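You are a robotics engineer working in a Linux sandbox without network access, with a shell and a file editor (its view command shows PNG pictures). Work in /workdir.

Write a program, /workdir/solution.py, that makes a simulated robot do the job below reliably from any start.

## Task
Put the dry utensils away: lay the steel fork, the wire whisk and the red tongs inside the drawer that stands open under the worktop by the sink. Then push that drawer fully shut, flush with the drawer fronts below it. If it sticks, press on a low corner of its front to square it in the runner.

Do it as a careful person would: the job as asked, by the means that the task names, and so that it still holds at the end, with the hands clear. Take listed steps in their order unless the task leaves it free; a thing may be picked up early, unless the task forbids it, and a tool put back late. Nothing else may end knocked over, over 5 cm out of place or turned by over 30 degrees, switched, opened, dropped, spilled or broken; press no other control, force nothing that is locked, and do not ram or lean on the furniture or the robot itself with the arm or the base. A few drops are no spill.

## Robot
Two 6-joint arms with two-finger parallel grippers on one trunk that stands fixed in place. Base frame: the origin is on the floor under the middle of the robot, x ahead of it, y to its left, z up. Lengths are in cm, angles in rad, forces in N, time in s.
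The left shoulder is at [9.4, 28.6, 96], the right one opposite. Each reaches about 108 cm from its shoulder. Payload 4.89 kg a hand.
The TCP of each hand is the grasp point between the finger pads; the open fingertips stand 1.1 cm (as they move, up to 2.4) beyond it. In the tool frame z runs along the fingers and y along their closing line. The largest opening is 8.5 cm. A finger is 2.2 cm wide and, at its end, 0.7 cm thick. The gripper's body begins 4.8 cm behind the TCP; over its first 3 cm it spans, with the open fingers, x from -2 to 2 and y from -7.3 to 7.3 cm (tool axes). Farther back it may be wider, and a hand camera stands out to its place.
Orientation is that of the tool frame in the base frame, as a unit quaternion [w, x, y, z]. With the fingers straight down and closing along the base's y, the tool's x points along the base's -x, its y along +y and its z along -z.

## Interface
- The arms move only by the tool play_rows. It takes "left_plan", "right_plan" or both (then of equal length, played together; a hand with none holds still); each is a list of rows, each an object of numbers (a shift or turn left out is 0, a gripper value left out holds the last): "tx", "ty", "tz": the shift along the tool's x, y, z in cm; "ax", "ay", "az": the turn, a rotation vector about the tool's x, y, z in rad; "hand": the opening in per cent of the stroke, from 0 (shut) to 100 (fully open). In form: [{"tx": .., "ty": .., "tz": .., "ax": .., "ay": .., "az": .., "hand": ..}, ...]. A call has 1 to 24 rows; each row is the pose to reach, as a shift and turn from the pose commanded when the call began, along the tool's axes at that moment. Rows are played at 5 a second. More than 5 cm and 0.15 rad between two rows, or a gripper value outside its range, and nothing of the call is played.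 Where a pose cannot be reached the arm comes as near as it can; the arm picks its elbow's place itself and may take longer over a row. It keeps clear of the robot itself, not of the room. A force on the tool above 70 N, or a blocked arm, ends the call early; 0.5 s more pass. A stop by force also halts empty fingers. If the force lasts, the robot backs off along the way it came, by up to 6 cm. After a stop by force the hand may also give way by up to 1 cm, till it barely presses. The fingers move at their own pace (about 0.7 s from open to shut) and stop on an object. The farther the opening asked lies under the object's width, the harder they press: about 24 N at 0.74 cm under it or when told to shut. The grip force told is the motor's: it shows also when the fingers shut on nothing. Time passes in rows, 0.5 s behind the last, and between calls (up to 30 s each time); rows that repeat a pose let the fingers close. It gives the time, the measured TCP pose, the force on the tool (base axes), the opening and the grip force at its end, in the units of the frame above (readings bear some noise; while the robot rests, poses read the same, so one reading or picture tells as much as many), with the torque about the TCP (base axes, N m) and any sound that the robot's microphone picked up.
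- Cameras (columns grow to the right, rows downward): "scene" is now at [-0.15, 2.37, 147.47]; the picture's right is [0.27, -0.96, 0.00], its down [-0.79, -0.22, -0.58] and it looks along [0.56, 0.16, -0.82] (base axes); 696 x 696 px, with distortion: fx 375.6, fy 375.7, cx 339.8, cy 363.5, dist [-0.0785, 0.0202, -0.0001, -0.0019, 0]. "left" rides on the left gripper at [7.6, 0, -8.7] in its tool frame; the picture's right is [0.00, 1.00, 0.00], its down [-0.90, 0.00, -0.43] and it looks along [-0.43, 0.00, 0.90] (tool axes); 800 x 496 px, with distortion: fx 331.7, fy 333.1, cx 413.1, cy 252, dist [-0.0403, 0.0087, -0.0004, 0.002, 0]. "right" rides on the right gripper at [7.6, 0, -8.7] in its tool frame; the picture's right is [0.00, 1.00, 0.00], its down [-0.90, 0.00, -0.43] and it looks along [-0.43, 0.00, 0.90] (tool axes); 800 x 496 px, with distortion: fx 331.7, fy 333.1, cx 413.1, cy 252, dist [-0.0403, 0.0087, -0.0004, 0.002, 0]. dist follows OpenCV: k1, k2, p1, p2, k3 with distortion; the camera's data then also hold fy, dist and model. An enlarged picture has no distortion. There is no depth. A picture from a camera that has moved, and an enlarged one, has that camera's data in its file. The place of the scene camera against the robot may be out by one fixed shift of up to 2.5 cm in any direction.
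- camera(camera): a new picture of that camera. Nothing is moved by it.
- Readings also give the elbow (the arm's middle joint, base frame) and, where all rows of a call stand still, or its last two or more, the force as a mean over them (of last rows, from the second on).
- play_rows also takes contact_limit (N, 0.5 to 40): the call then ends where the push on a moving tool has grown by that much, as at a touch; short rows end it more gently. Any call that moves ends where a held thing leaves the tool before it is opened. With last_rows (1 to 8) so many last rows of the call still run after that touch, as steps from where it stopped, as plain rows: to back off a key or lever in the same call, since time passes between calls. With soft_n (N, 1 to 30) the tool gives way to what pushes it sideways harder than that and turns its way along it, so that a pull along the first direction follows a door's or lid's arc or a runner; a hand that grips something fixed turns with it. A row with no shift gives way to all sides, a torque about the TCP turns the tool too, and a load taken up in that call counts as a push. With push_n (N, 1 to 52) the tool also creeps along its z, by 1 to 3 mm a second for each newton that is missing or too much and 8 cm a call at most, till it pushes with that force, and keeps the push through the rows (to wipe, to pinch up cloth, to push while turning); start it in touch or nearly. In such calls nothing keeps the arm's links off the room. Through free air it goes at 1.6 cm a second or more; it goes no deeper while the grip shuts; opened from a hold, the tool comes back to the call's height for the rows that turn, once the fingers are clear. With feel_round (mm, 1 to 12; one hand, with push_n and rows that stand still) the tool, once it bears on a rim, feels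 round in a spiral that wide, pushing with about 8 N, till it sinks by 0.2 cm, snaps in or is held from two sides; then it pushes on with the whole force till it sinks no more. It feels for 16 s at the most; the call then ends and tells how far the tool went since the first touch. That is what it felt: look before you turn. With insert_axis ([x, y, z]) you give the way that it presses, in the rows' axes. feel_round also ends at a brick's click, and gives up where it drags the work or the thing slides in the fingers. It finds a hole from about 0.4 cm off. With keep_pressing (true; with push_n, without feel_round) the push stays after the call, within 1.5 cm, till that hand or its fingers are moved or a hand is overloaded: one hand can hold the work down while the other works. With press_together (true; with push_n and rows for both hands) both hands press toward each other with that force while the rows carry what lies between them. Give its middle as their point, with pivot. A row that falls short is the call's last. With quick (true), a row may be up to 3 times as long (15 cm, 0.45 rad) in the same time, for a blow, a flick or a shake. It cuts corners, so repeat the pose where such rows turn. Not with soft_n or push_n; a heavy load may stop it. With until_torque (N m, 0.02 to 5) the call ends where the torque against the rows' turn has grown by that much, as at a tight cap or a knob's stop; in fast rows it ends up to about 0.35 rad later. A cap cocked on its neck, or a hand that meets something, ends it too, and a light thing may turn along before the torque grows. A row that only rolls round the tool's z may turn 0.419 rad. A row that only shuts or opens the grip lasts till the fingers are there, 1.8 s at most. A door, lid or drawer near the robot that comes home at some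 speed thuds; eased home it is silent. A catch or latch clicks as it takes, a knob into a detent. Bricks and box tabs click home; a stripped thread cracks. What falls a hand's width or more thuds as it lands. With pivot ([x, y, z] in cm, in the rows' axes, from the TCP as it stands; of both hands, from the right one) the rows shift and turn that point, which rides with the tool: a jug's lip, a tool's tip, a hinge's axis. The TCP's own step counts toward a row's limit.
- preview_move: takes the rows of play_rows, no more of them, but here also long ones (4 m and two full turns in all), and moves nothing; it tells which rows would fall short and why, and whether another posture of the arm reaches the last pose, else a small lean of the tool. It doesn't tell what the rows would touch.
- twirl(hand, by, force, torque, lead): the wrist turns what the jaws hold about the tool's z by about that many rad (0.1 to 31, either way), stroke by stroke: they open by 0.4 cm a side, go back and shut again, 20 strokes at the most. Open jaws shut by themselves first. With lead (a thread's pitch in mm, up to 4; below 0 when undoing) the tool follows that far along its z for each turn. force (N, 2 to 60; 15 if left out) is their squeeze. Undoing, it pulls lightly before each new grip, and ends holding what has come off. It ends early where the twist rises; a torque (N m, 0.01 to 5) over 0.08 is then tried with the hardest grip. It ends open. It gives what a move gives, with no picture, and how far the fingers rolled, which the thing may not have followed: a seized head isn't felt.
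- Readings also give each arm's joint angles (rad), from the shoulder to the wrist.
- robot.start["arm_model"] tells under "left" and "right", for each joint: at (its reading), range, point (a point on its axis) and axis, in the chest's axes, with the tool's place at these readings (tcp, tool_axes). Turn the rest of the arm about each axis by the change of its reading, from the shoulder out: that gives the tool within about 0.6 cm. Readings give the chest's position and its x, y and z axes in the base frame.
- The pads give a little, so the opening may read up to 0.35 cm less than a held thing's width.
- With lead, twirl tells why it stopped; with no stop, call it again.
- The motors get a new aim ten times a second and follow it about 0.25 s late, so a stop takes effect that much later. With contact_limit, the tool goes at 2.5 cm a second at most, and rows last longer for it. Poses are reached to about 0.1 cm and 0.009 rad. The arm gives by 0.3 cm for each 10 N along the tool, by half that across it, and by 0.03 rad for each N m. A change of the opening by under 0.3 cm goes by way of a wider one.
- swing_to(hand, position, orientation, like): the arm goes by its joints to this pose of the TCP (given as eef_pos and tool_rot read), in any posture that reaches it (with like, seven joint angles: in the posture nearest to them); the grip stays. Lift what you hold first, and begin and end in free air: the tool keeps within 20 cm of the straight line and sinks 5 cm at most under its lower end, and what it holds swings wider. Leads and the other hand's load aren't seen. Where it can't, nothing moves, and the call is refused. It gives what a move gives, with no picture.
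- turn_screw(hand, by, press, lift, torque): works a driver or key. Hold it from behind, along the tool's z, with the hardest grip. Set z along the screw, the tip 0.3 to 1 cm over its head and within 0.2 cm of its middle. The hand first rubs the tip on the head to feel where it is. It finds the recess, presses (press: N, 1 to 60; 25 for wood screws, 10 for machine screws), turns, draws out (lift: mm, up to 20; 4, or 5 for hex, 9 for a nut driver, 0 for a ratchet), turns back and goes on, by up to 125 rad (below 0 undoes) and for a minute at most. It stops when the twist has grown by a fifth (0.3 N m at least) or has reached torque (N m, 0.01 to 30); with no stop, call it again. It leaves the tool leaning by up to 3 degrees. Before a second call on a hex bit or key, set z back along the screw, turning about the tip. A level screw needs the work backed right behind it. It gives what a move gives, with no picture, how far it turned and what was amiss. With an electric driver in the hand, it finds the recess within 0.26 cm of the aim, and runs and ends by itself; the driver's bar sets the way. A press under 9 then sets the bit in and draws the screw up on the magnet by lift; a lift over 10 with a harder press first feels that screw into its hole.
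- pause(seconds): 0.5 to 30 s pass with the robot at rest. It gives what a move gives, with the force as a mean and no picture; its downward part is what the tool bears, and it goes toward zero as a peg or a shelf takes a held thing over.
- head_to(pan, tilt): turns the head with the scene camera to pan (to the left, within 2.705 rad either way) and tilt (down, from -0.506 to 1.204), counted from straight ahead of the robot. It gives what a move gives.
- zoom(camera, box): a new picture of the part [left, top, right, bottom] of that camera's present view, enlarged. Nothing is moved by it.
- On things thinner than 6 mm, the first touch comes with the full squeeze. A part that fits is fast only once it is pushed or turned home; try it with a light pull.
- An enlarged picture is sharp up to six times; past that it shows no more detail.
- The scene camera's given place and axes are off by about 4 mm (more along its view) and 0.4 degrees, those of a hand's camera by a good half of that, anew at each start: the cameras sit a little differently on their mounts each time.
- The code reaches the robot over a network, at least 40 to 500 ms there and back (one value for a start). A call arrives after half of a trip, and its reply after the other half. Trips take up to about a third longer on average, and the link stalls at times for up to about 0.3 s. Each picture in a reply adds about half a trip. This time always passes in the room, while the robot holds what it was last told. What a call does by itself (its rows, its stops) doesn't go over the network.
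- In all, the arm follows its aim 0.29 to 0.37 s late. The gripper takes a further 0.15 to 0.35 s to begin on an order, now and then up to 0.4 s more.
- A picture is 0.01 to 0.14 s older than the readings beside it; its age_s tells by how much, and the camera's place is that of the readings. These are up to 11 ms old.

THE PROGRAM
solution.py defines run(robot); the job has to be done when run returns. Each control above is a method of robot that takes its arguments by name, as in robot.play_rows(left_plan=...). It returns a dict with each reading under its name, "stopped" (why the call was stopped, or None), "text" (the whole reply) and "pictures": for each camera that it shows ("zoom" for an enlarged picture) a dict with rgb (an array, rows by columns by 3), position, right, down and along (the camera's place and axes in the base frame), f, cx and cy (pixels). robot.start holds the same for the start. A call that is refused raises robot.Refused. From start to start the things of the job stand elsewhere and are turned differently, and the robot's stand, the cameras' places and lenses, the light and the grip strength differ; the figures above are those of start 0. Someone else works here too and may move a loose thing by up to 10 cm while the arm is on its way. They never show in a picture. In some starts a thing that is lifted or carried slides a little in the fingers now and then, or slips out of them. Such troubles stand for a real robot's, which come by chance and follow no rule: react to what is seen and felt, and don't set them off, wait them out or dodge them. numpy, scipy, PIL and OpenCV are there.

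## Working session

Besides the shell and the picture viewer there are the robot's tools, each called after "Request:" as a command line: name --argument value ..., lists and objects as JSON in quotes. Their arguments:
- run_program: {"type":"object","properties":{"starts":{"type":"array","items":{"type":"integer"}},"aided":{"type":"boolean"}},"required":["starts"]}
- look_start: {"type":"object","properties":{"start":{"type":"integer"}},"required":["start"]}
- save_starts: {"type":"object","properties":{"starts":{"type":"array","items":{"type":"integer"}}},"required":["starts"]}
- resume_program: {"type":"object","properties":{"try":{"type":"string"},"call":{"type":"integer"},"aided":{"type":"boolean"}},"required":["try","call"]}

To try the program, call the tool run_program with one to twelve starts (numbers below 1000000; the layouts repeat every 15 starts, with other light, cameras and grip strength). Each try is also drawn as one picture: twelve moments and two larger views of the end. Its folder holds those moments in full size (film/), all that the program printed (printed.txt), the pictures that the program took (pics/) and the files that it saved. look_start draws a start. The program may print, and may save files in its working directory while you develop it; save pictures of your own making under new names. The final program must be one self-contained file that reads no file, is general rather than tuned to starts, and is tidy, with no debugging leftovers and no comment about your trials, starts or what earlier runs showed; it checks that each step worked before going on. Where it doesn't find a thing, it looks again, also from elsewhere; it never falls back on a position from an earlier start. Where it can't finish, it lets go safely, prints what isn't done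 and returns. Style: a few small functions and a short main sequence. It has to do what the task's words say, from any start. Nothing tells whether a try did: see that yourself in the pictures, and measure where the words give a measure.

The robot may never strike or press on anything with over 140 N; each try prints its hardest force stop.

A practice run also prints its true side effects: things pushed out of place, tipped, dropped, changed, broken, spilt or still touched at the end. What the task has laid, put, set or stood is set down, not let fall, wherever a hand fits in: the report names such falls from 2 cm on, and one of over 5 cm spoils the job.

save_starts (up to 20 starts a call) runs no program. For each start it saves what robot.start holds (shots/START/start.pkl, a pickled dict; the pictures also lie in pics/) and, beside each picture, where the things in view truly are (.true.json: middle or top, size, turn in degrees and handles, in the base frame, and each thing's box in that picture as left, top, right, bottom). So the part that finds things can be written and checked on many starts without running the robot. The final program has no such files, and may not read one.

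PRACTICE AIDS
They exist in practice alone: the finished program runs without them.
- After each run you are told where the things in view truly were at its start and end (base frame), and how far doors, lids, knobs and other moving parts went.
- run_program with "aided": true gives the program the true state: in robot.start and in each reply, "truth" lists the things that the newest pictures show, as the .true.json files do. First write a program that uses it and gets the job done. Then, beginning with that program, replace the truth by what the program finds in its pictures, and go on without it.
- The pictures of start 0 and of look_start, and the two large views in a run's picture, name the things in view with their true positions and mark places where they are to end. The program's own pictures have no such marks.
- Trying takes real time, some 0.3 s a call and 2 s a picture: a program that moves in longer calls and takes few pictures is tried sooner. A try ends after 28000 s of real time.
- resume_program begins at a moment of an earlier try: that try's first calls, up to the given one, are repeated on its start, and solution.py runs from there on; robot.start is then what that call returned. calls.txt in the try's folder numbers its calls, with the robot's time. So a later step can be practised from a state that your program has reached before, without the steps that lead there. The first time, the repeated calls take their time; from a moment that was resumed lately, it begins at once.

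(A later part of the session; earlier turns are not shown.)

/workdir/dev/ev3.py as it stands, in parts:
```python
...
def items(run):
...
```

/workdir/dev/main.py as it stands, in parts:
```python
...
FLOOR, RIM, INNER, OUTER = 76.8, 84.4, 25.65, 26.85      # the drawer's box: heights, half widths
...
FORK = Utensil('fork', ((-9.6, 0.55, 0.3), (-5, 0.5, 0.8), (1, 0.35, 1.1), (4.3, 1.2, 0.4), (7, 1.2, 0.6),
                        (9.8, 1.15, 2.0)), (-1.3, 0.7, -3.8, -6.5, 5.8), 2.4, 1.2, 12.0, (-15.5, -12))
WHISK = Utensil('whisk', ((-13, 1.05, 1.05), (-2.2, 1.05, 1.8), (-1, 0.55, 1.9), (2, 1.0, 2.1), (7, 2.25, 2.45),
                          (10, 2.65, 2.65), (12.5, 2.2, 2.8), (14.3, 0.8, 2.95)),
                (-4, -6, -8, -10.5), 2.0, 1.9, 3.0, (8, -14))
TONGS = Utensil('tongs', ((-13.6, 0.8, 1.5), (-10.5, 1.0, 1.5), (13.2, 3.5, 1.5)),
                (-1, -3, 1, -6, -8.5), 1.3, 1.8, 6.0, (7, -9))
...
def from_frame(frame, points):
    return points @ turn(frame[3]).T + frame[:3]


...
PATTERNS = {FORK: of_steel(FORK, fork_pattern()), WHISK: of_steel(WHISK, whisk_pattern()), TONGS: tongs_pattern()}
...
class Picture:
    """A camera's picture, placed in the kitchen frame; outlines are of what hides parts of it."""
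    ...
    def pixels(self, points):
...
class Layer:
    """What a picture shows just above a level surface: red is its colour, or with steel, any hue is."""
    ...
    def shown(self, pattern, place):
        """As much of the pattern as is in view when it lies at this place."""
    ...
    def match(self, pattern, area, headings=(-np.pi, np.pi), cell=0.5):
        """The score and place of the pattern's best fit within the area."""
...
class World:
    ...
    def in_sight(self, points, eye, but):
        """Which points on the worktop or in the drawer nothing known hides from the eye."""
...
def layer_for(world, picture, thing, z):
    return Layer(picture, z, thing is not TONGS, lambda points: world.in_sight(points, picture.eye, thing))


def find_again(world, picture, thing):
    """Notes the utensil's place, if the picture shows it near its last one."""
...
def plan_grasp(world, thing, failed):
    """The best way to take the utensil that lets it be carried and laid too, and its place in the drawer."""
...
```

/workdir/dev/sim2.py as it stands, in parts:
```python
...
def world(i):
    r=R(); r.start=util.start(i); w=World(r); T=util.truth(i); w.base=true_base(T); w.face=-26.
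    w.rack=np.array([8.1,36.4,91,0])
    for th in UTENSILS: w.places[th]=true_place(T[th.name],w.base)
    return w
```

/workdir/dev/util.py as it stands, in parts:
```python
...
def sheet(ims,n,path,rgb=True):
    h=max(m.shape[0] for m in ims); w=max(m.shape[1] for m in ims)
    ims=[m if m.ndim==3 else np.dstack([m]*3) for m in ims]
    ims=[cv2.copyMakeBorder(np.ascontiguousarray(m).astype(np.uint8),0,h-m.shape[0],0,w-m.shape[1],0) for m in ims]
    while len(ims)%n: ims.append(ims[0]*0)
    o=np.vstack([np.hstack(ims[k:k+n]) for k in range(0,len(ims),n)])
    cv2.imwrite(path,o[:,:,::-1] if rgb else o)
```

View /workdir/runs/023_start1008/film.png

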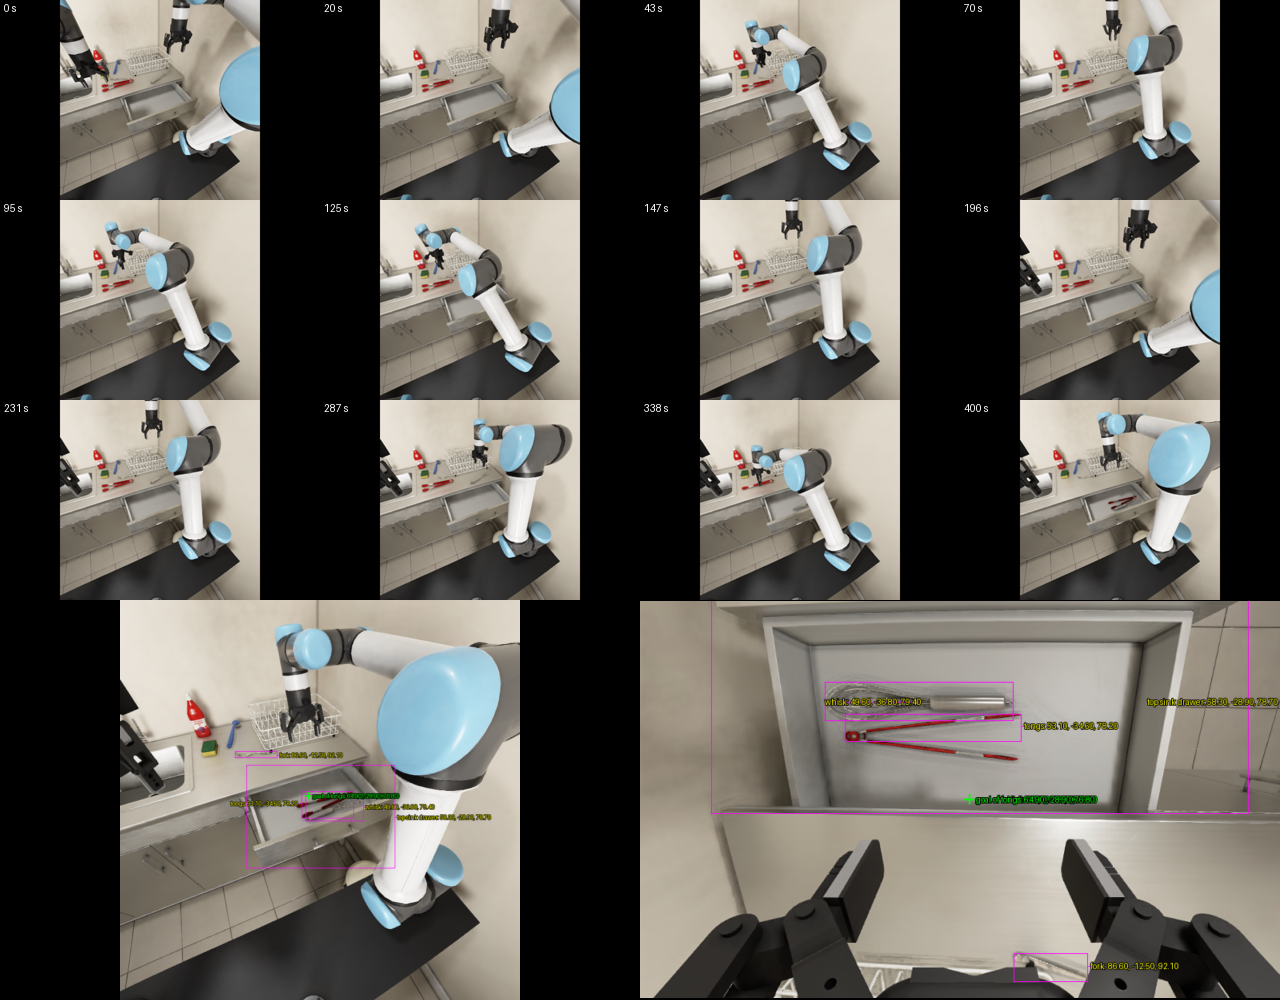

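```bash
cd /workdir/dev; export OMP_NUM_THREADS=1; cat > raw.py <<'E'
import glob,json,util,sim2; from main import *
np.set_printoptions(suppress=True,linewidth=200,precision=2)
def load(run,n):
    f=glob.glob(f'/workdir/runs/{run}/pics/%03d_*.png'%n)[-1]
    d={k:np.array(v) if isinstance(v,list) else v for k,v in json.load(open(f[:-3]+'json')).items()}; d['rgb']=cv2.imread(f)[...,::-1].copy()
    if d.get('dist') is None: d.pop('dist',None)
    return d
def draw(P,w,th,place,n):
    im=P.rgb.copy(); pts=from_frame(place,np.vstack(PATTERNS[th])[:,:3]); ok=w.in_sight(pts,P.eye,th)
    for q,o in zip(P.pixels(pts),ok): cv2.circle(im,(int(q[0]),int(q[1])),1,(0,255,0) if o else (255,0,255),-1)
    cv2.putText(im,str(n),(5,20),0,.7,(255,255,0),2); return im
E
cat > t26.py <<'E'
from raw import *
w=sim2.world(3); w.places={}; true=np.array([*from_frame(w.base,np.array([86.6,-12.5,0]))[:2],91,np.radians(165)]); print(true); ims=[]
for n in (109,111,113,118,121,125,129,133,135,141,144,151,249,251,253,257,261,263,268,270,272):
    P=Picture(load('023_start1008',n),w.base); L=layer_for(w,P,FORK,91)
    a=(true[0]-2,true[0]+2,true[1]-2,true[1]+2); h=(true[3]-.15,true[3]+.15)
    s,p=L.match(PATTERNS[FORK],a,h); s2,_=L.match(L.shown(PATTERNS[FORK],true),a,h); s3,_=Layer(P,91,True).match(PATTERNS[FORK],a,h)
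    print(n,P.eye,'%.2f shown %.2f nomask %.2f'%(s,s2,s3),p)
    if n in (111,113,121,125,141,151): ims.append(draw(P,w,FORK,true,n))
util.sheet(ims,2,'/tmp/o.png')
E
python3 t26.py
```

```text
[-16.4   23.    91.     2.88]
109 [  5.76   3.94 134.15] 0.60 shown 0.89 nomask 0.78 [-16.34  22.4   91.     2.8 ]
111 [ -0.04  -4.55 143.43] 0.58 shown 0.75 nomask 0.60 [-15.9   22.33  91.     2.83]
113 [  2.09  -3.12 134.93] 0.58 shown 0.79 nomask 0.63 [-15.7   22.33  91.     2.86]
118 [  6.14   4.03 134.08] 0.60 shown 0.88 nomask 0.80 [-16.34  22.33  91.     2.79]
121 [-38.49  -9.64 142.18] 0.65 shown 0.79 nomask 0.72 [-16.4   22.5   91.     2.79]
125 [ -4.99   0.93 137.33] 0.54 shown 0.74 nomask 0.64 [-15.84  22.33  91.     2.82]
129 [ -2.33  -8.03 129.57] 0.62 shown 0.86 nomask 0.73 [-16.09  22.33  91.     2.82]
133 [-58.28  -4.45 143.72] 0.62 shown 0.82 nomask 0.69 [-16.49  22.46  91.     2.78]
135 [-22.17  -7.67 134.06] 0.55 shown 0.74 nomask 0.63 [-16.26  22.65  91.     2.79]
141 [-11.56  15.5  114.94] 0.55 shown 0.84 nomask 0.77 [-16.24  22.57  91.     2.8 ]
144 [ -9.91  18.2  106.8 ] 0.37 shown 0.97 nomask 0.88 [-16.39  23.26  91.     2.94]
151 [-10.09  18.87 102.16] 0.29 shown 1.02 nomask 0.74 [-16.17  20.77  91.     3.06]
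249 [  7.9  -13.17 120.81] 0.57 shown 0.75 nomask 0.63 [-16.23  22.    91.     2.84]
251 [ -0.25  -4.75 143.32] 0.57 shown 0.74 nomask 0.62 [-15.9   22.33  91.     2.82]
253 [  1.88  -2.98 134.95] 0.56 shown 0.78 nomask 0.64 [-16.13  22.51  91.     2.83]
257 [ -2.29  -7.87 129.3 ] 0.62 shown 0.85 nomask 0.74 [-16.07  22.33  91.     2.82]
261 [-38.36  -9.61 142.24] 0.64 shown 0.80 nomask 0.71 [-16.43  22.5   91.     2.79]
263 [-22.27  -7.36 133.91] 0.54 shown 0.73 nomask 0.64 [-16.27  22.65  91.     2.79]
268 [  6.     4.13 134.48] 0.57 shown 0.91 nomask 0.77 [-16.34  22.41  91.     2.81]
270 [-19.43  -9.63 142.29] 0.58 shown 0.79 nomask 0.68 [-16.21  22.6   91.     2.8 ]
272 [ -4.97   0.6  137.67] 0.52 shown 0.73 nomask 0.63 [-15.93  22.33  91.     2.82]
```

View /tmp/o.png

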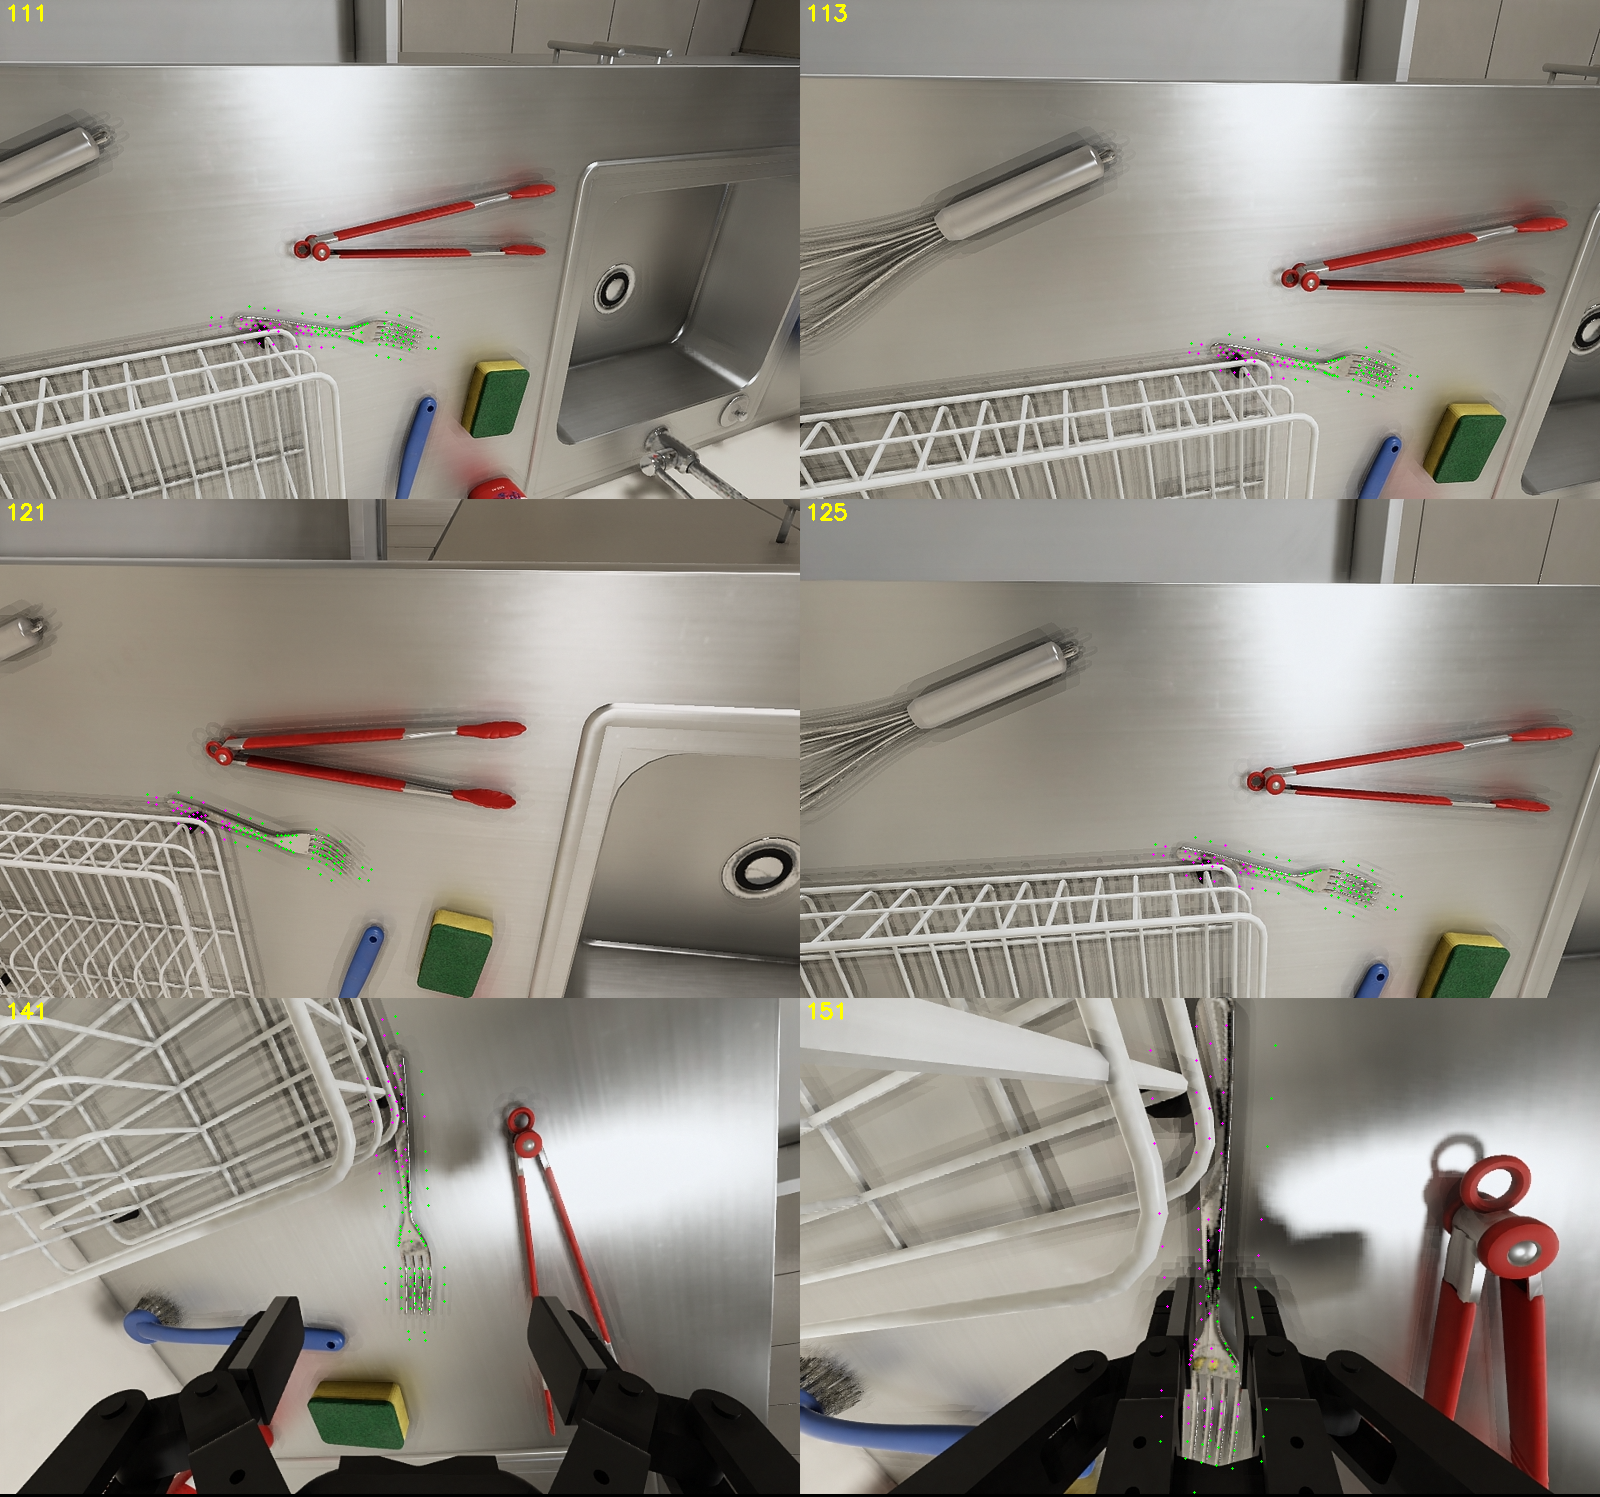

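```bash
cd /workdir/dev; export OMP_NUM_THREADS=1; cat > t27.py <<'E'
from raw import *
w=sim2.world(3); ims=[]
def ring(hx,hy,r,z):
    a=np.radians(np.arange(0,361,6)+.1); c,s=np.cos(a),np.sin(a)
    return from_frame(w.rack,np.column_stack([np.sign(c)*(hx-r)+r*c,np.sign(s)*(hy-r)+r*s,a*0+z]))
for n in (141,111,121,9):
    P=Picture(load('023_start1008',n),w.base); im=P.rgb.copy()
    for args,col in (((20.7,15.7,3,12.2),(255,0,0)),((20.7,15.7,3,2),(0,0,255))):
        R=ring(*args); R=np.vstack([np.linspace(a,b,8) for a,b in zip(R,R[1:])]); ok=((R-P.eye)@P.axes)[:,2]>2
        for q in P.pixels(R)[ok]: cv2.circle(im,(int(q[0]),int(q[1])),1,col,-1)
    ims.append(im)
util.sheet(ims,2,'/tmp/o.png')
E
python3 t27.py; cat > t28.py <<'E'
from raw import *
import time
w=sim2.world(2); F=np.array([*from_frame(w.base,np.array([61.1,-2.9,0]))[:2],FLOOR,np.radians(45)]); W=np.array([*from_frame(w.base,np.array([76.2,-19.7,0]))[:2],FLOOR,np.radians(2)])
w.places[FORK]=F; w.places[WHISK]=W; print(F,W,w.places[TONGS])
P=Picture(load('023_start1007',106),w.base); print(find_again(w,P,WHISK),w.places[WHISK])
for W in (w.places[WHISK],W,[8,-14,FLOOR,0],[8,-13.5,FLOOR,0],[8,-14.5,FLOOR,0]):
    w.places[WHISK]=np.array(W); t=time.time()
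    try: g,goal=plan_grasp(w,TONGS,[]); print(W,g.arm.side,g.grip,g.flip,g.pitch,g.roll,goal,time.time()-t)
    except Trouble as e: print(W,'NONE',time.time()-t)
E
python3 t28.py
```

```text
[-13.65 -12.48  76.8    0.79] [  8.91 -13.68  76.8    0.03] [-31.59  15.46  91.     3.04]
True [  9.16 -13.01  76.8    0.04]
[  9.16 -13.01  76.8    0.04] left -1 3.141592653589793 0.4363323129985824 0.0 [10.   -9.   76.8   3.14] 9.284048795700073
[  8.91 -13.68  76.8    0.03] left -1 3.141592653589793 0.4363323129985824 0.0 [10.   -9.   76.8   3.14] 7.000244140625
[8, -14, 76.8, 0] left -1 3.141592653589793 -0.20943951023931956 0.0 [ 8.  -8.  76.8  0. ] 8.352237224578857
[8, -13.5, 76.8, 0] left 1 3.141592653589793 0.4363323129985824 0.0 [10.   -9.   76.8   3.14] 12.303576231002808
[8, -14.5, 76.8, 0] left -1 3.141592653589793 0.4363323129985824 0.0 [10.   -9.   76.8   3.14] 7.058839321136475
```

View /tmp/o.png

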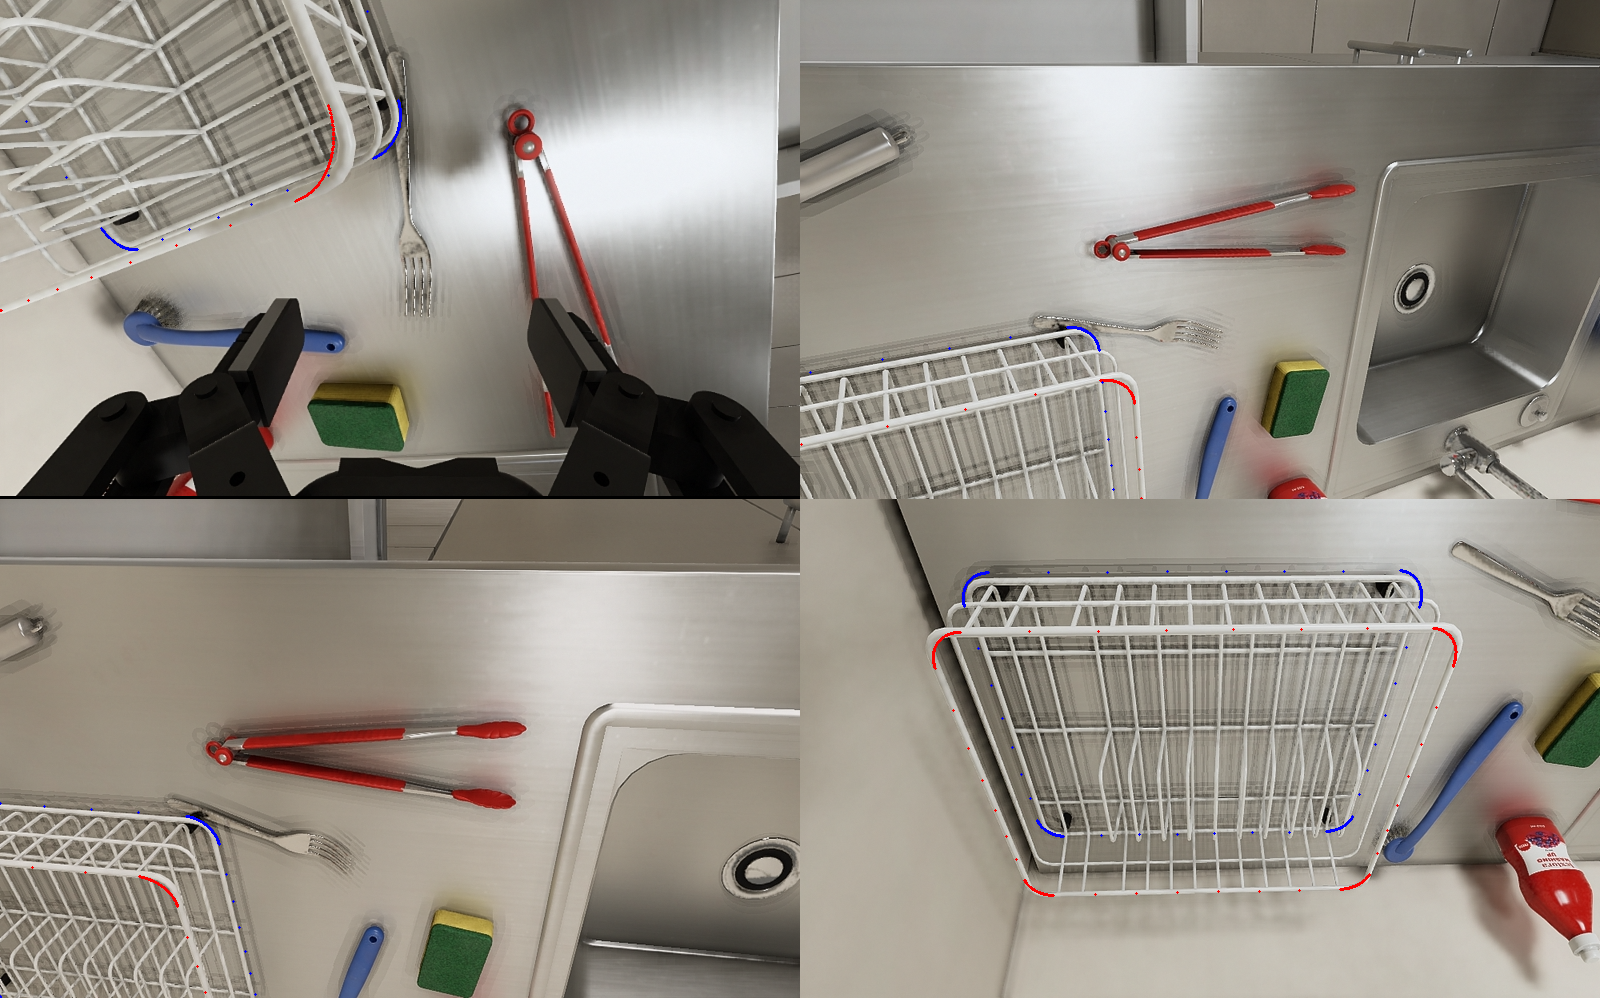

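```bash
cd /workdir; ls; ls dev; wc -l dev/main.py; cmp dev/main.py solution.py && echo same
```

```text
__pycache__
dev
pics
runs
shots
solution.py
start0
tab.py
L.pkl
R.pkl
R2.pkl
R2_old.pkl
R3_main.pkl
R3_v2.pkl
R3_v3.pkl
R3_vband.pkl
R3_vnone.pkl
__pycache__
core.py
data.py
digest.py
ev.py
ev2.py
ev3.py
idx.pkl
kit.py
kit2.py
kit3.py
kit4.py
learn.py
lib.py
look.py
main.py
main_v0.py
main_v1.py
main_v2.py
main_v3.py
main_v4.py
marks.py
raw.py
room.py
shape.py
show.py
show2.py
sight.py
sim.py
sim2.py
skills.py
sol_drop.py
sol_wrap.py
sweep.py
t1.py
t10.py
t11.py
t12.py
t13.py
t14.py
t15.py
t16.py
t17.py
t18.py
t19.py
t2.py
t20.py
t21.py
t22.py
t23.py
t24.py
t25.py
t26.py
t27.py
t28.py
t3.py
t4.py
t5.py
t6.py
t7.py
t8.py
t9.py
tri.py
util.py
v2.py
v3.py
vband.py
vision.py
vnone.py
wrap.py
wrap_drop.py
wrap_drop2.py
1037 dev/main.py
same
```

```bash
cd /workdir; sed -n 1,400p dev/main.py
```

```text
"""Lays the fork, the whisk and the tongs in the open drawer by the sink, then pushes it shut."""
import contextlib
import itertools
from dataclasses import dataclass

import cv2
import numpy as np
from numpy.lib.stride_tricks import sliding_window_view
from scipy.ndimage import maximum_filter
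from scipy.spatial.transform import Rotation

# The kitchen frame has its origin on the floor under the worktop's front edge, in the middle of
# the drawer: x runs along the edge to the right, y into the cupboard, z up. Lengths are in cm.
WORKTOP, WORKTOP_UNDERSIDE, OVERHANG, WORKTOP_END = 91.0, 88.0, 4.0, 33.0
FLOOR, RIM, INNER, OUTER = 76.8, 84.4, 25.65, 26.85      # the drawer's box: heights, half widths
FRONT_LOW, FRONT_TOP, FRONT_HALF, FRONT_THICK = 73.5, 86.8, 29.8, 1.8
BAR_HEIGHT, BAR_HALF, BAR_STAND = 80.5, 10.0, 3.8        # the drawer's handle
RACK_X, RACK_Y, RACK_HEIGHT = 21.0, 16.0, 12.5           # the dish rack: half sides, height

UPPER_ARM, FOREARM, WRIST_SIDE, WRIST_LINK, HAND_LENGTH = 42.5, 39.2, 13.3, 10.0, 24.2
ROBOT_BODY = [[-13, 16, -56, 56, 70, 80], [-5, 3, -3, 3, 80, 140], [-10, 6, -8, 8, 140, 160]]
FULL_OPENING, EMPTY_GRIP = 8.5, 0.25
FINGERS_DOWN = np.diag([-1.0, 1.0, -1.0])
UP = np.array([0.0, 0.0, 1.0])
AHEAD, RAISE = np.eye(6)[1:3]                            # changes of a pose: toward the cupboard, upward

SURE_FIT, GOOD_FIT, FAIR_FIT = 0.75, 0.62, 0.55          # scores: beyond doubt, found, likely
VIEWPOINTS = ((0, 0), (-20, -8), (20, -8))               # where to look from, beside the place looked at


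@dataclass(frozen=True)
class Utensil:
    """Sizes along the utensil's own x, which runs from its middle toward its head."""
    name: str
    profile: tuple      # (x, half width, height of the centre line)
    grips: tuple        # where it may be held, the balance point first
    squeezed: float     # its greatest width in the fingers
    play: float         # the least room to leave between it and the open fingers, both sides together
    roll_cost: float    # how badly it takes a hand that leans across it
    spot: tuple         # where its middle should come to lie in the drawer

    def line(self, xs, share=1.0, beside=0.0):
        """Points on its outline, on a share of it, or beside it."""
        x, half, height = np.transpose(self.profile)
        return np.column_stack([xs, share * np.interp(xs, x, half) + beside, np.interp(xs, x, height)])

    def balls(self, places):
        """Balls [x, y, z, radius] that cover it where it lies at these places."""
        x, half, height = self.line(np.linspace(self.profile[0][0], self.profile[-1][0], 15)).T
        centres = places[..., None, :3] + x[:, None] * level(places[..., None, 3]) + np.outer(height, UP)
        return with_radii(centres, half)


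FORK = Utensil('fork', ((-9.6, 0.55, 0.3), (-5, 0.5, 0.8), (1, 0.35, 1.1), (4.3, 1.2, 0.4), (7, 1.2, 0.6),
                        (9.8, 1.15, 2.0)), (-1.3, 0.7, -3.8, -6.5, 5.8), 2.4, 1.2, 12.0, (-15.5, -12))
WHISK = Utensil('whisk', ((-13, 1.05, 1.05), (-2.2, 1.05, 1.8), (-1, 0.55, 1.9), (2, 1.0, 2.1), (7, 2.25, 2.45),
                          (10, 2.65, 2.65), (12.5, 2.2, 2.8), (14.3, 0.8, 2.95)),
                (-4, -6, -8, -10.5), 2.0, 1.9, 3.0, (8, -14))
TONGS = Utensil('tongs', ((-13.6, 0.8, 1.5), (-10.5, 1.0, 1.5), (13.2, 3.5, 1.5)),
                (-1, -3, 1, -6, -8.5), 1.3, 1.8, 6.0, (7, -9))
UTENSILS = (FORK, WHISK, TONGS)


class Trouble(Exception):
    """A step did not work; the text says why."""


# ---------------------------------------------------------------- geometry
# A pose of a hand is [x, y, z, lean about x, lean about y, yaw]. A place of a thing or a frame is
# [x, y, z of what it lies on, heading]. An area is [x0, x1, y0, y1, z].

def wrap(angle):
    return (angle + np.pi) % (2 * np.pi) - np.pi


def unit(v):
    return v / np.maximum(np.linalg.norm(v, axis=-1, keepdims=True), 1e-9)


def level(angle):
    """The level unit vector with this heading."""
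    return np.stack([np.cos(angle), np.sin(angle), np.zeros_like(angle)], -1)


def turn(angle):
    return Rotation.from_rotvec(np.multiply.outer(angle, UP)).as_matrix()


def same_place(a, b):
    return np.linalg.norm(a[:3] - b[:3]) < 2 and abs(wrap(a[3] - b[3])) < 0.2


def from_frame(frame, points):
    return points @ turn(frame[3]).T + frame[:3]


def into_frame(frame, points):
    return (points - frame[:3]) @ turn(frame[3])


def tool_axes(pose):
    return Rotation.from_rotvec(pose[..., 3:] * [1, 1, 0]).as_matrix() @ turn(pose[..., 5]) @ FINGERS_DOWN


def pose_from(position, axes):
    lean = unit(np.cross(-UP, axes[:, 2])) * np.arccos(np.clip(-axes[2, 2], -1, 1))
    upright = Rotation.from_rotvec(-lean).as_matrix() @ axes @ FINGERS_DOWN
    return np.array([*position, *lean[:2], np.arctan2(upright[1, 0], upright[0, 0])])


def backed_off(pose, by):
    return np.concatenate([pose[..., :3] - by * tool_axes(pose)[..., 2], pose[..., 3:]], -1)


def raised_to(pose, height):
    return pose + RAISE * max(height - pose[2], 0)


def steps(start, goal, shift, rotation):
    count = max(np.linalg.norm(goal[:3] - start[:3]) / shift, np.linalg.norm(goal[3:] - start[3:]) / rotation)
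    return np.linspace(start, goal, int(count) + 2)[1:]


def tip_length(opening):
    """How far the fingertips stand beyond the TCP."""
    return np.interp(opening, [0, 2, 3.5, 5, 7, 8.5], [2.35, 2.37, 2.28, 2.09, 1.63, 1.1])


def fingertips(opening):
    return np.array([[x, y * (opening / 2 + 0.7), tip_length(opening)] for x in (-1.1, 1.1) for y in (-1, 1)])


def hand_balls(opening):
    """Balls in the tool frame that cover the hand above its fingertips, the lowest two first."""
    gap = opening / 2
    finger = [(gap + 0.4, tip_length(opening) - 1.6, 0.9), (gap + 1, -1.5, 1.3), (gap + 2.2, -3.5, 1.6),
              (5.4, -6.5, 1.9)]
    return np.array([(0, side * y, z, r) for y, z, r in finger for side in (-1, 1)]
                    + [(0, 0, -z, 4.3) for z in (11, 15, 19, 23, 27)] + [(8.4, 0, -10.4, 2.2), (-4.3, 0, -10.5, 2.4)])


def hand_outlines(opening):
    """Corners in the tool frame of the parts of the hand that its own camera sees."""
    gap, tip = opening / 2, tip_length(opening)
    pad = [(gap - 0.25, tip + 0.3), (gap + 1.1, tip + 0.3), (gap - 0.25, tip - 4.2), (gap + 1.7, tip - 4.2)]
    link = [(gap - 0.3, tip - 3.6), (gap + 2.6, tip - 3.6), (7.6, -6.2), (1.2, -7)]
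    palm = [(0, -4.3), (4, -4.3), (0, -7), (4, -7)]
    return np.array([[(x, side * y, z) for x in (-1.4, 1.4) for y, z in part]
                     for side in (-1, 1) for part in (pad, link, palm)])


def with_radii(centres, radii):
    return np.concatenate([centres, np.broadcast_to(radii, centres.shape[:-1])[..., None]], -1)


def gap_to_boxes(balls, boxes, frame=np.zeros(4)):
    """Least distance of each set of balls to boxes [x0, x1, y0, y1, z0, z1] that stand in a frame."""
    points, boxes = into_frame(frame, balls[..., :3])[..., None, :], np.array(boxes, float)
    out = np.maximum(boxes[:, 0::2] - points, points - boxes[:, 1::2])
    distance = np.linalg.norm(np.maximum(out, 0), axis=-1) + np.minimum(out.max(-1), 0)
    return (distance - balls[..., 3:]).min((-1, -2))


def gap_to_balls(balls, others):
    distance = np.linalg.norm(balls[..., None, :3] - others[:, :3], axis=-1)
    return (distance - balls[..., 3:] - others[:, 3]).min((-1, -2))


# ---------------------------------------------------------------- what things look like
# A pattern is a list of parts that must all fit. A part is an array of marks [x, y, z, direction,
# weights]; the weights ask for an edge in that direction, for any texture, and for colour.

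EDGE, TEXTURE, COLOUR = np.eye(3)


def marks(weights, *lines, spacing=0.8, slant=None):
    """Marks along polylines; with slant, they ask for edges that spread from the x axis at that angle."""
    rows = []
    for line in lines:
        for a, b in zip(np.array(line), np.array(line[1:])):
            count = max(round(np.linalg.norm(b - a) / spacing), 1)
            direction = np.arctan2(*(b - a)[1::-1]) if slant is None else slant * np.sign(a[1])
            rows += [[*(a + (b - a) * (k + 0.5) / count), direction] for k in range(count)]
    return np.hstack([rows, np.tile(weights / len(rows), (len(rows), 1))])


def mirrored(part, flip=(1, -1)):
    return part * [*flip, 1, -1, 1, 1, 1]


def both_sides(*parts):
    half = np.vstack(parts) * [1, 1, 1, 1, 0.5, 0.5, 0.5]
    return np.vstack([half, mirrored(half)])


def bare_beside(thing, xs):
    return marks(-0.3 * TEXTURE, thing.line(xs, beside=1.3), spacing=1.2)


def of_steel(thing, parts):
    """The parts, each also asking for no colour along its stretch of the centre line."""
    stretches = [part[part[:, 4] > 0, 0] for part in parts]
    return [np.vstack([part, marks(-COLOUR, thing.line([xs.min(), xs.max()], 0))])
            for part, xs in zip(parts, stretches)]


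def fork_pattern():
    line = FORK.line
    shoulder = marks(1.7 * EDGE, line([1.8, 4]), spacing=0.4, slant=np.pi / 4)
    return [both_sides(marks(1.1 * EDGE, line([-9.3, -5], 0.8)), bare_beside(FORK, [-9, -5]),
                       marks(-0.6 * EDGE, line([-12, -10.2], 0.8))),
            both_sides(marks(1.1 * EDGE, line([-4, 1.2], 0.8)), bare_beside(FORK, [-4, 1])),
            shoulder, mirrored(shoulder),
            both_sides(marks(0.7 * EDGE + 0.4 * TEXTURE, line([5.4, 7, 9.4]), line([5.4, 7, 9.4], 0.33)),
                       bare_beside(FORK, [5, 9]), marks(-0.6 * EDGE, line([10.6, 12.4], 0.6)))]


def whisk_pattern():
    line = WHISK.line
    return [both_sides(marks(1.3 * EDGE, line([-12.4, -2.8]), line([-12.4, -2.8], 0.6), spacing=1.2),
                       marks(0.4 * EDGE, [(-13.1, 0, 1.2), (-13.1, 0.6, 1.2)], [(-2, 0, 2.2), (-2, 0.5, 2.2)]),
                       bare_beside(WHISK, [-12.4, -2.8]), marks(-0.4 * EDGE, line([-15.5, -13.5]))),
            both_sides(marks(1.2 * EDGE, line([-1, 2, 4], 0.5)), bare_beside(WHISK, [-1, 2, 4])),
            both_sides(marks(2.4 * EDGE, line([1, 2, 7]), line([1, 2, 7], 0.6), slant=np.pi / 4)),
            both_sides(marks(1.3 * EDGE, line([5, 7, 10, 12], 0.85), line([5, 7, 10, 12], 0.3)),
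                       bare_beside(WHISK, [5, 7, 10, 12.5])),
            both_sides(marks(1.6 * EDGE, line([11.5, 12.5, 14], 0.9), line([11.5, 12.5, 14], 0.5), slant=-np.pi / 4))]


def tongs_pattern():
    line = TONGS.line
    arm = np.vstack([marks(COLOUR, line([-10.6, 3.4], beside=-0.2)),
                     marks(-0.4 * COLOUR, line([4.2, 7.4], beside=-0.2)),
                     marks(-0.5 * COLOUR, line([-10, 3], beside=1.7), spacing=1.5)])
    tips = both_sides(marks(COLOUR, line([8.3, 13.2], beside=-0.2)),
                      marks(-0.5 * COLOUR, line([8, 13], 0.2), line([14, 15.5])))
    return [arm, mirrored(arm), tips]


def drawer_pattern():
    """Seen at the height of its rim, from the middle of its face."""
    top, bar = FRONT_TOP - RIM, BAR_HEIGHT - RIM
    side = marks(EDGE, *([(x, 3, 0), (x, 20, 0)] for x in (INNER, OUTER)), spacing=2)
    front = marks(EDGE, *([(0, y, top), (FRONT_HALF, y, top)] for y in (0, FRONT_THICK)),
                  [(0, 3, 0), (INNER, 3, 0)], spacing=3)
    handle = marks(EDGE, *([(-BAR_HALF, y - BAR_STAND, bar), (BAR_HALF, y - BAR_STAND, bar)] for y in (-0.5, 0.5)),
                   spacing=2)
    return [side, mirrored(side, (-1, 1)), front, mirrored(front, (-1, 1)), handle]


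def worktop_edge_pattern():
    return [marks(EDGE, *([(x, 0, z - RIM), (x + 25, 0, z - RIM)] for z in (WORKTOP, WORKTOP_UNDERSIDE)), spacing=2)
            for x in (-25, 0)]


def rack_pattern():
    """Its upper rim."""
    x, y = RACK_X - 0.3, RACK_Y - 0.3
    side, front = (marks(EDGE, line, spacing=1.5) for line in ([(x, 2 - y, 0), (x, y - 2, 0)],
                                                               [(2 - x, -y, 0), (x - 2, -y, 0)]))
    return [side, mirrored(side, (-1, 1)), front, mirrored(front)]


PATTERNS = {FORK: of_steel(FORK, fork_pattern()), WHISK: of_steel(WHISK, whisk_pattern()), TONGS: tongs_pattern()}


# ---------------------------------------------------------------- finding patterns in pictures

class Picture:
    """A camera's picture, placed in the kitchen frame; outlines are of what hides parts of it."""

    def __init__(self, data, base, outlines=()):
        self.data, self.rgb = data, data['rgb']
        self.eye = from_frame(base, data['position'])
        self.axes = turn(base[3]) @ np.column_stack([data[name] for name in ('right', 'down', 'along')])
        self.clear = np.ones(self.rgb.shape[:2], np.float32)
        for outline in outlines:
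            cv2.fillConvexPoly(self.clear, cv2.convexHull(self.pixels(outline).astype(np.int32)), 0)

    def pixels(self, points):
        data, seen = self.data, (points - self.eye) @ self.axes
        x, y = np.moveaxis(np.clip(seen[..., :2] / np.maximum(seen[..., 2:], 0.1), -2, 2), -1, 0)
        k1, k2, p1, p2, k3 = data.get('dist', np.zeros(5))
        r2 = x * x + y * y
        radial = 1 + r2 * (k1 + r2 * (k2 + r2 * k3))
        x, y = x * radial + 2 * p1 * x * y + p2 * (r2 + 2 * x * x), y * radial + 2 * p2 * x * y + p1 * (r2 + 2 * y * y)
        return np.float32(np.stack([data['cx'] + data['f'] * x, data['cy'] + data.get('fy', data['f']) * y], -1))


class Layer:
    """What a picture shows just above a level surface: red is its colour, or with steel, any hue is."""

    def __init__(self, picture, z, steel=False, in_sight=None):
        self.picture, self.z, self.in_sight = picture, z, in_sight
        self.faint = 0.028 if steel else 0.012
        tint = np.log(np.float32(picture.rgb) + 8)
        tint -= tint.mean(-1, keepdims=True)
        tint -= np.median(tint[::8, ::8], (0, 1))
        grey = cv2.cvtColor(picture.rgb, cv2.COLOR_RGB2GRAY)
        shade = np.log(np.float32(grey) + 30)
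        if steel:
            size = 2 * min(int(2.35 * picture.data['f'] / (picture.eye[2] - z)), 100) + 1
            shade -= np.log(np.float32(cv2.medianBlur(grey, size)) + 30)
        down, across = np.gradient(cv2.GaussianBlur(shade, (0, 0), 0.7))
        colour = np.ptp(tint, axis=-1) if steel else tint[..., 0] - tint[..., 1:].max(-1)
        self.features = np.dstack([across**2, across * down, down**2, np.clip((colour - 0.5) / 0.4, 0, 1)])

    def in_view(self, points):
        clear = cv2.remap(self.picture.clear, self.picture.pixels(points), None, cv2.INTER_NEAREST)
        return clear * self.in_sight(points) if self.in_sight else clear

    def shown(self, pattern, place):
        """As much of the pattern as is in view when it lies at this place."""
        parts = []
        for part in pattern:
            seen = self.in_view(from_frame(place, part[None, :, :3]))[0] > 0
            share = np.maximum(part[seen, 4:], 0).sum() / np.maximum(part[:, 4:], 0).sum()
            if share > 0.35:
                parts.append(np.hstack([part[seen, :4], part[seen, 4:] / share]))
        return parts or pattern

    def maps(self, features, points):
        """Over a level grid of points: edge direction (as a doubled angle), texture, colour, and what is in view."""
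        pixels = self.picture.pixels(points)
        uu, uv, vv, colour = cv2.split(cv2.remap(features, pixels, None, cv2.INTER_LINEAR))
        by_y, by_x = np.gradient(pixels, axis=(0, 1))
        u, v = np.moveaxis(by_x + 1j * by_y, -1, 0)
        total = uu * abs(u)**2 + 2 * uv * (u * v.conj()).real + vv * abs(v)**2
        texture = (uu + vv) / (uu + vv + self.faint**2)
        edge = -(uu * u * u + 2 * uv * u * v + vv * v * v) / (total + 1e-9) * texture
        return np.float32([edge.real, edge.imag, texture, colour, np.ones_like(colour)]) * self.in_view(points)

    def scores(self, pattern, xs, ys, headings):
        """How well the pattern fits, from 0 to about 1, for each heading, y and x of its origin."""
        cell, every = xs[1] - xs[0], np.vstack(pattern)
        reach = int(np.linalg.norm(every[:, :2], axis=1).max() / cell) + 2
        x, y = np.meshgrid(*(v[0] + cell * np.arange(-reach, len(v) + reach) for v in (xs, ys)))
        heights, storey = np.unique(np.round(every[:, 2] / 0.4) * 0.4, return_inverse=True)
        distance = np.linalg.norm(self.picture.eye - [xs.mean(), ys.mean(), self.z])
        features = cv2.GaussianBlur(self.features, (0, 0), max(0.37 * cell * self.picture.data['f'] / distance, 0.7))
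        maps = np.array([self.maps(features, np.dstack([x, y, np.full_like(x, self.z + h)])) for h in heights])
        windows = sliding_window_view(maps, (len(ys), len(xs)), axis=(2, 3))
        in_part = np.repeat(np.eye(len(pattern)), [len(part) for part in pattern], 1)
        share = in_part * np.maximum(every[:, 4:], 0).sum(1)
        result = []
        for heading in headings:
            column, row, _ = np.round(every[:, :3] @ turn(heading).T / cell).astype(int).T + reach
            weights = np.hstack([every[:, 4:5] * level(2 * (every[:, 3] + heading))[:, :2], every[:, 5:]])
            fit = np.tensordot(np.float32(in_part[..., None] * weights), windows[storey, :4, row, column], 2)
            in_view = np.tensordot(np.float32(share / share.sum(1)[:, None]), windows[storey, 4, row, column], 1)
            result.append(np.exp(np.log(np.clip(fit / np.maximum(in_view, 0.7), 0, 1) + 0.05).mean(0)))
        return np.array(result)

    def match(self, pattern, area, headings=(-np.pi, np.pi), cell=0.5):
        """The score and place of the pattern's best fit within the area."""
        step = 1.5 * cell / np.linalg.norm(np.vstack(pattern)[:, :2], axis=1).max()
        xs, ys, angles = np.arange(*area[:2], cell), np.arange(*area[2:4], cell), np.arange(*headings, 1.5 * step)
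        coarse = self.scores(pattern, xs, ys, angles)
        peaks, near, fits = np.argwhere(coarse == maximum_filter(coarse, 5)), np.linspace(-2, 2, 13), []
        for k, row, column in peaks[np.argsort(-coarse[tuple(peaks.T)])[:5]]:
            x, y, angle = xs[column] + cell * near, ys[row] + cell * near, angles[k] + 0.75 * step * near[::2]
            fine = self.scores(pattern, x, y, angle)
            weight = np.maximum(fine - 0.96 * fine.max(), 0)
            angle, y, x = (np.average(v, weights=weight) for v in np.meshgrid(angle, y, x, indexing='ij'))
            fits.append((fine.max(), np.array([x, y, self.z, wrap(angle)])))
        return max(fits, key=lambda fit: fit[0])


# ---------------------------------------------------------------- the robot in the kitchen

class World:
    """The robot's newest readings and what has been seen of the kitchen, in the kitchen frame."""

    def __init__(self, robot):
        self.robot, self.readings = robot, dict(robot.start)
        self.base = np.zeros(4)     # the place of the robot's base frame
        self.face = None            # the y of the drawer's face
        self.rack = None
        self.places = {}
        self.arms = [Arm(self, 'left'), Arm(self, 'right')]

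    def call(self, control, **arguments):
        try:
            reply = getattr(self.robot, control)(**arguments)
        except self.robot.Refused as refusal:
            raise Trouble(f'{control} was refused: {refusal}') from refusal
        self.readings.update(reply)
        return reply

    def furniture(self, with_drawer):
        """Boxes to keep out of: worktop, cupboard, side wall, the back of the worktop, the tap, the drawer."""
        face = self.face
        fixed = [[-300, 300, 0, 99, WORKTOP_UNDERSIDE, WORKTOP], [-300, 300, OVERHANG, 99, 0, WORKTOP],
                 [WORKTOP_END, 300, -300, 300, 0, 300], [-300, 300, 46, 300, 0, 300], [-300, -62, 32, 99, 0, 131]]
        drawer = [[-FRONT_HALF, FRONT_HALF, face, face + FRONT_THICK, FRONT_LOW, FRONT_TOP],
                  [-BAR_HALF, BAR_HALF, face - BAR_STAND - 0.6, face, BAR_HEIGHT - 0.6, BAR_HEIGHT + 0.6],
                  [-OUTER, OUTER, face, face + 3, FLOOR, RIM], [-OUTER, OUTER, face, 9, FRONT_LOW, FLOOR],
                  [-OUTER, -INNER, face, 9, FLOOR, RIM], [INNER, OUTER, face, 9, FLOOR, RIM]]
        return fixed + drawer if with_drawer else fixed
```

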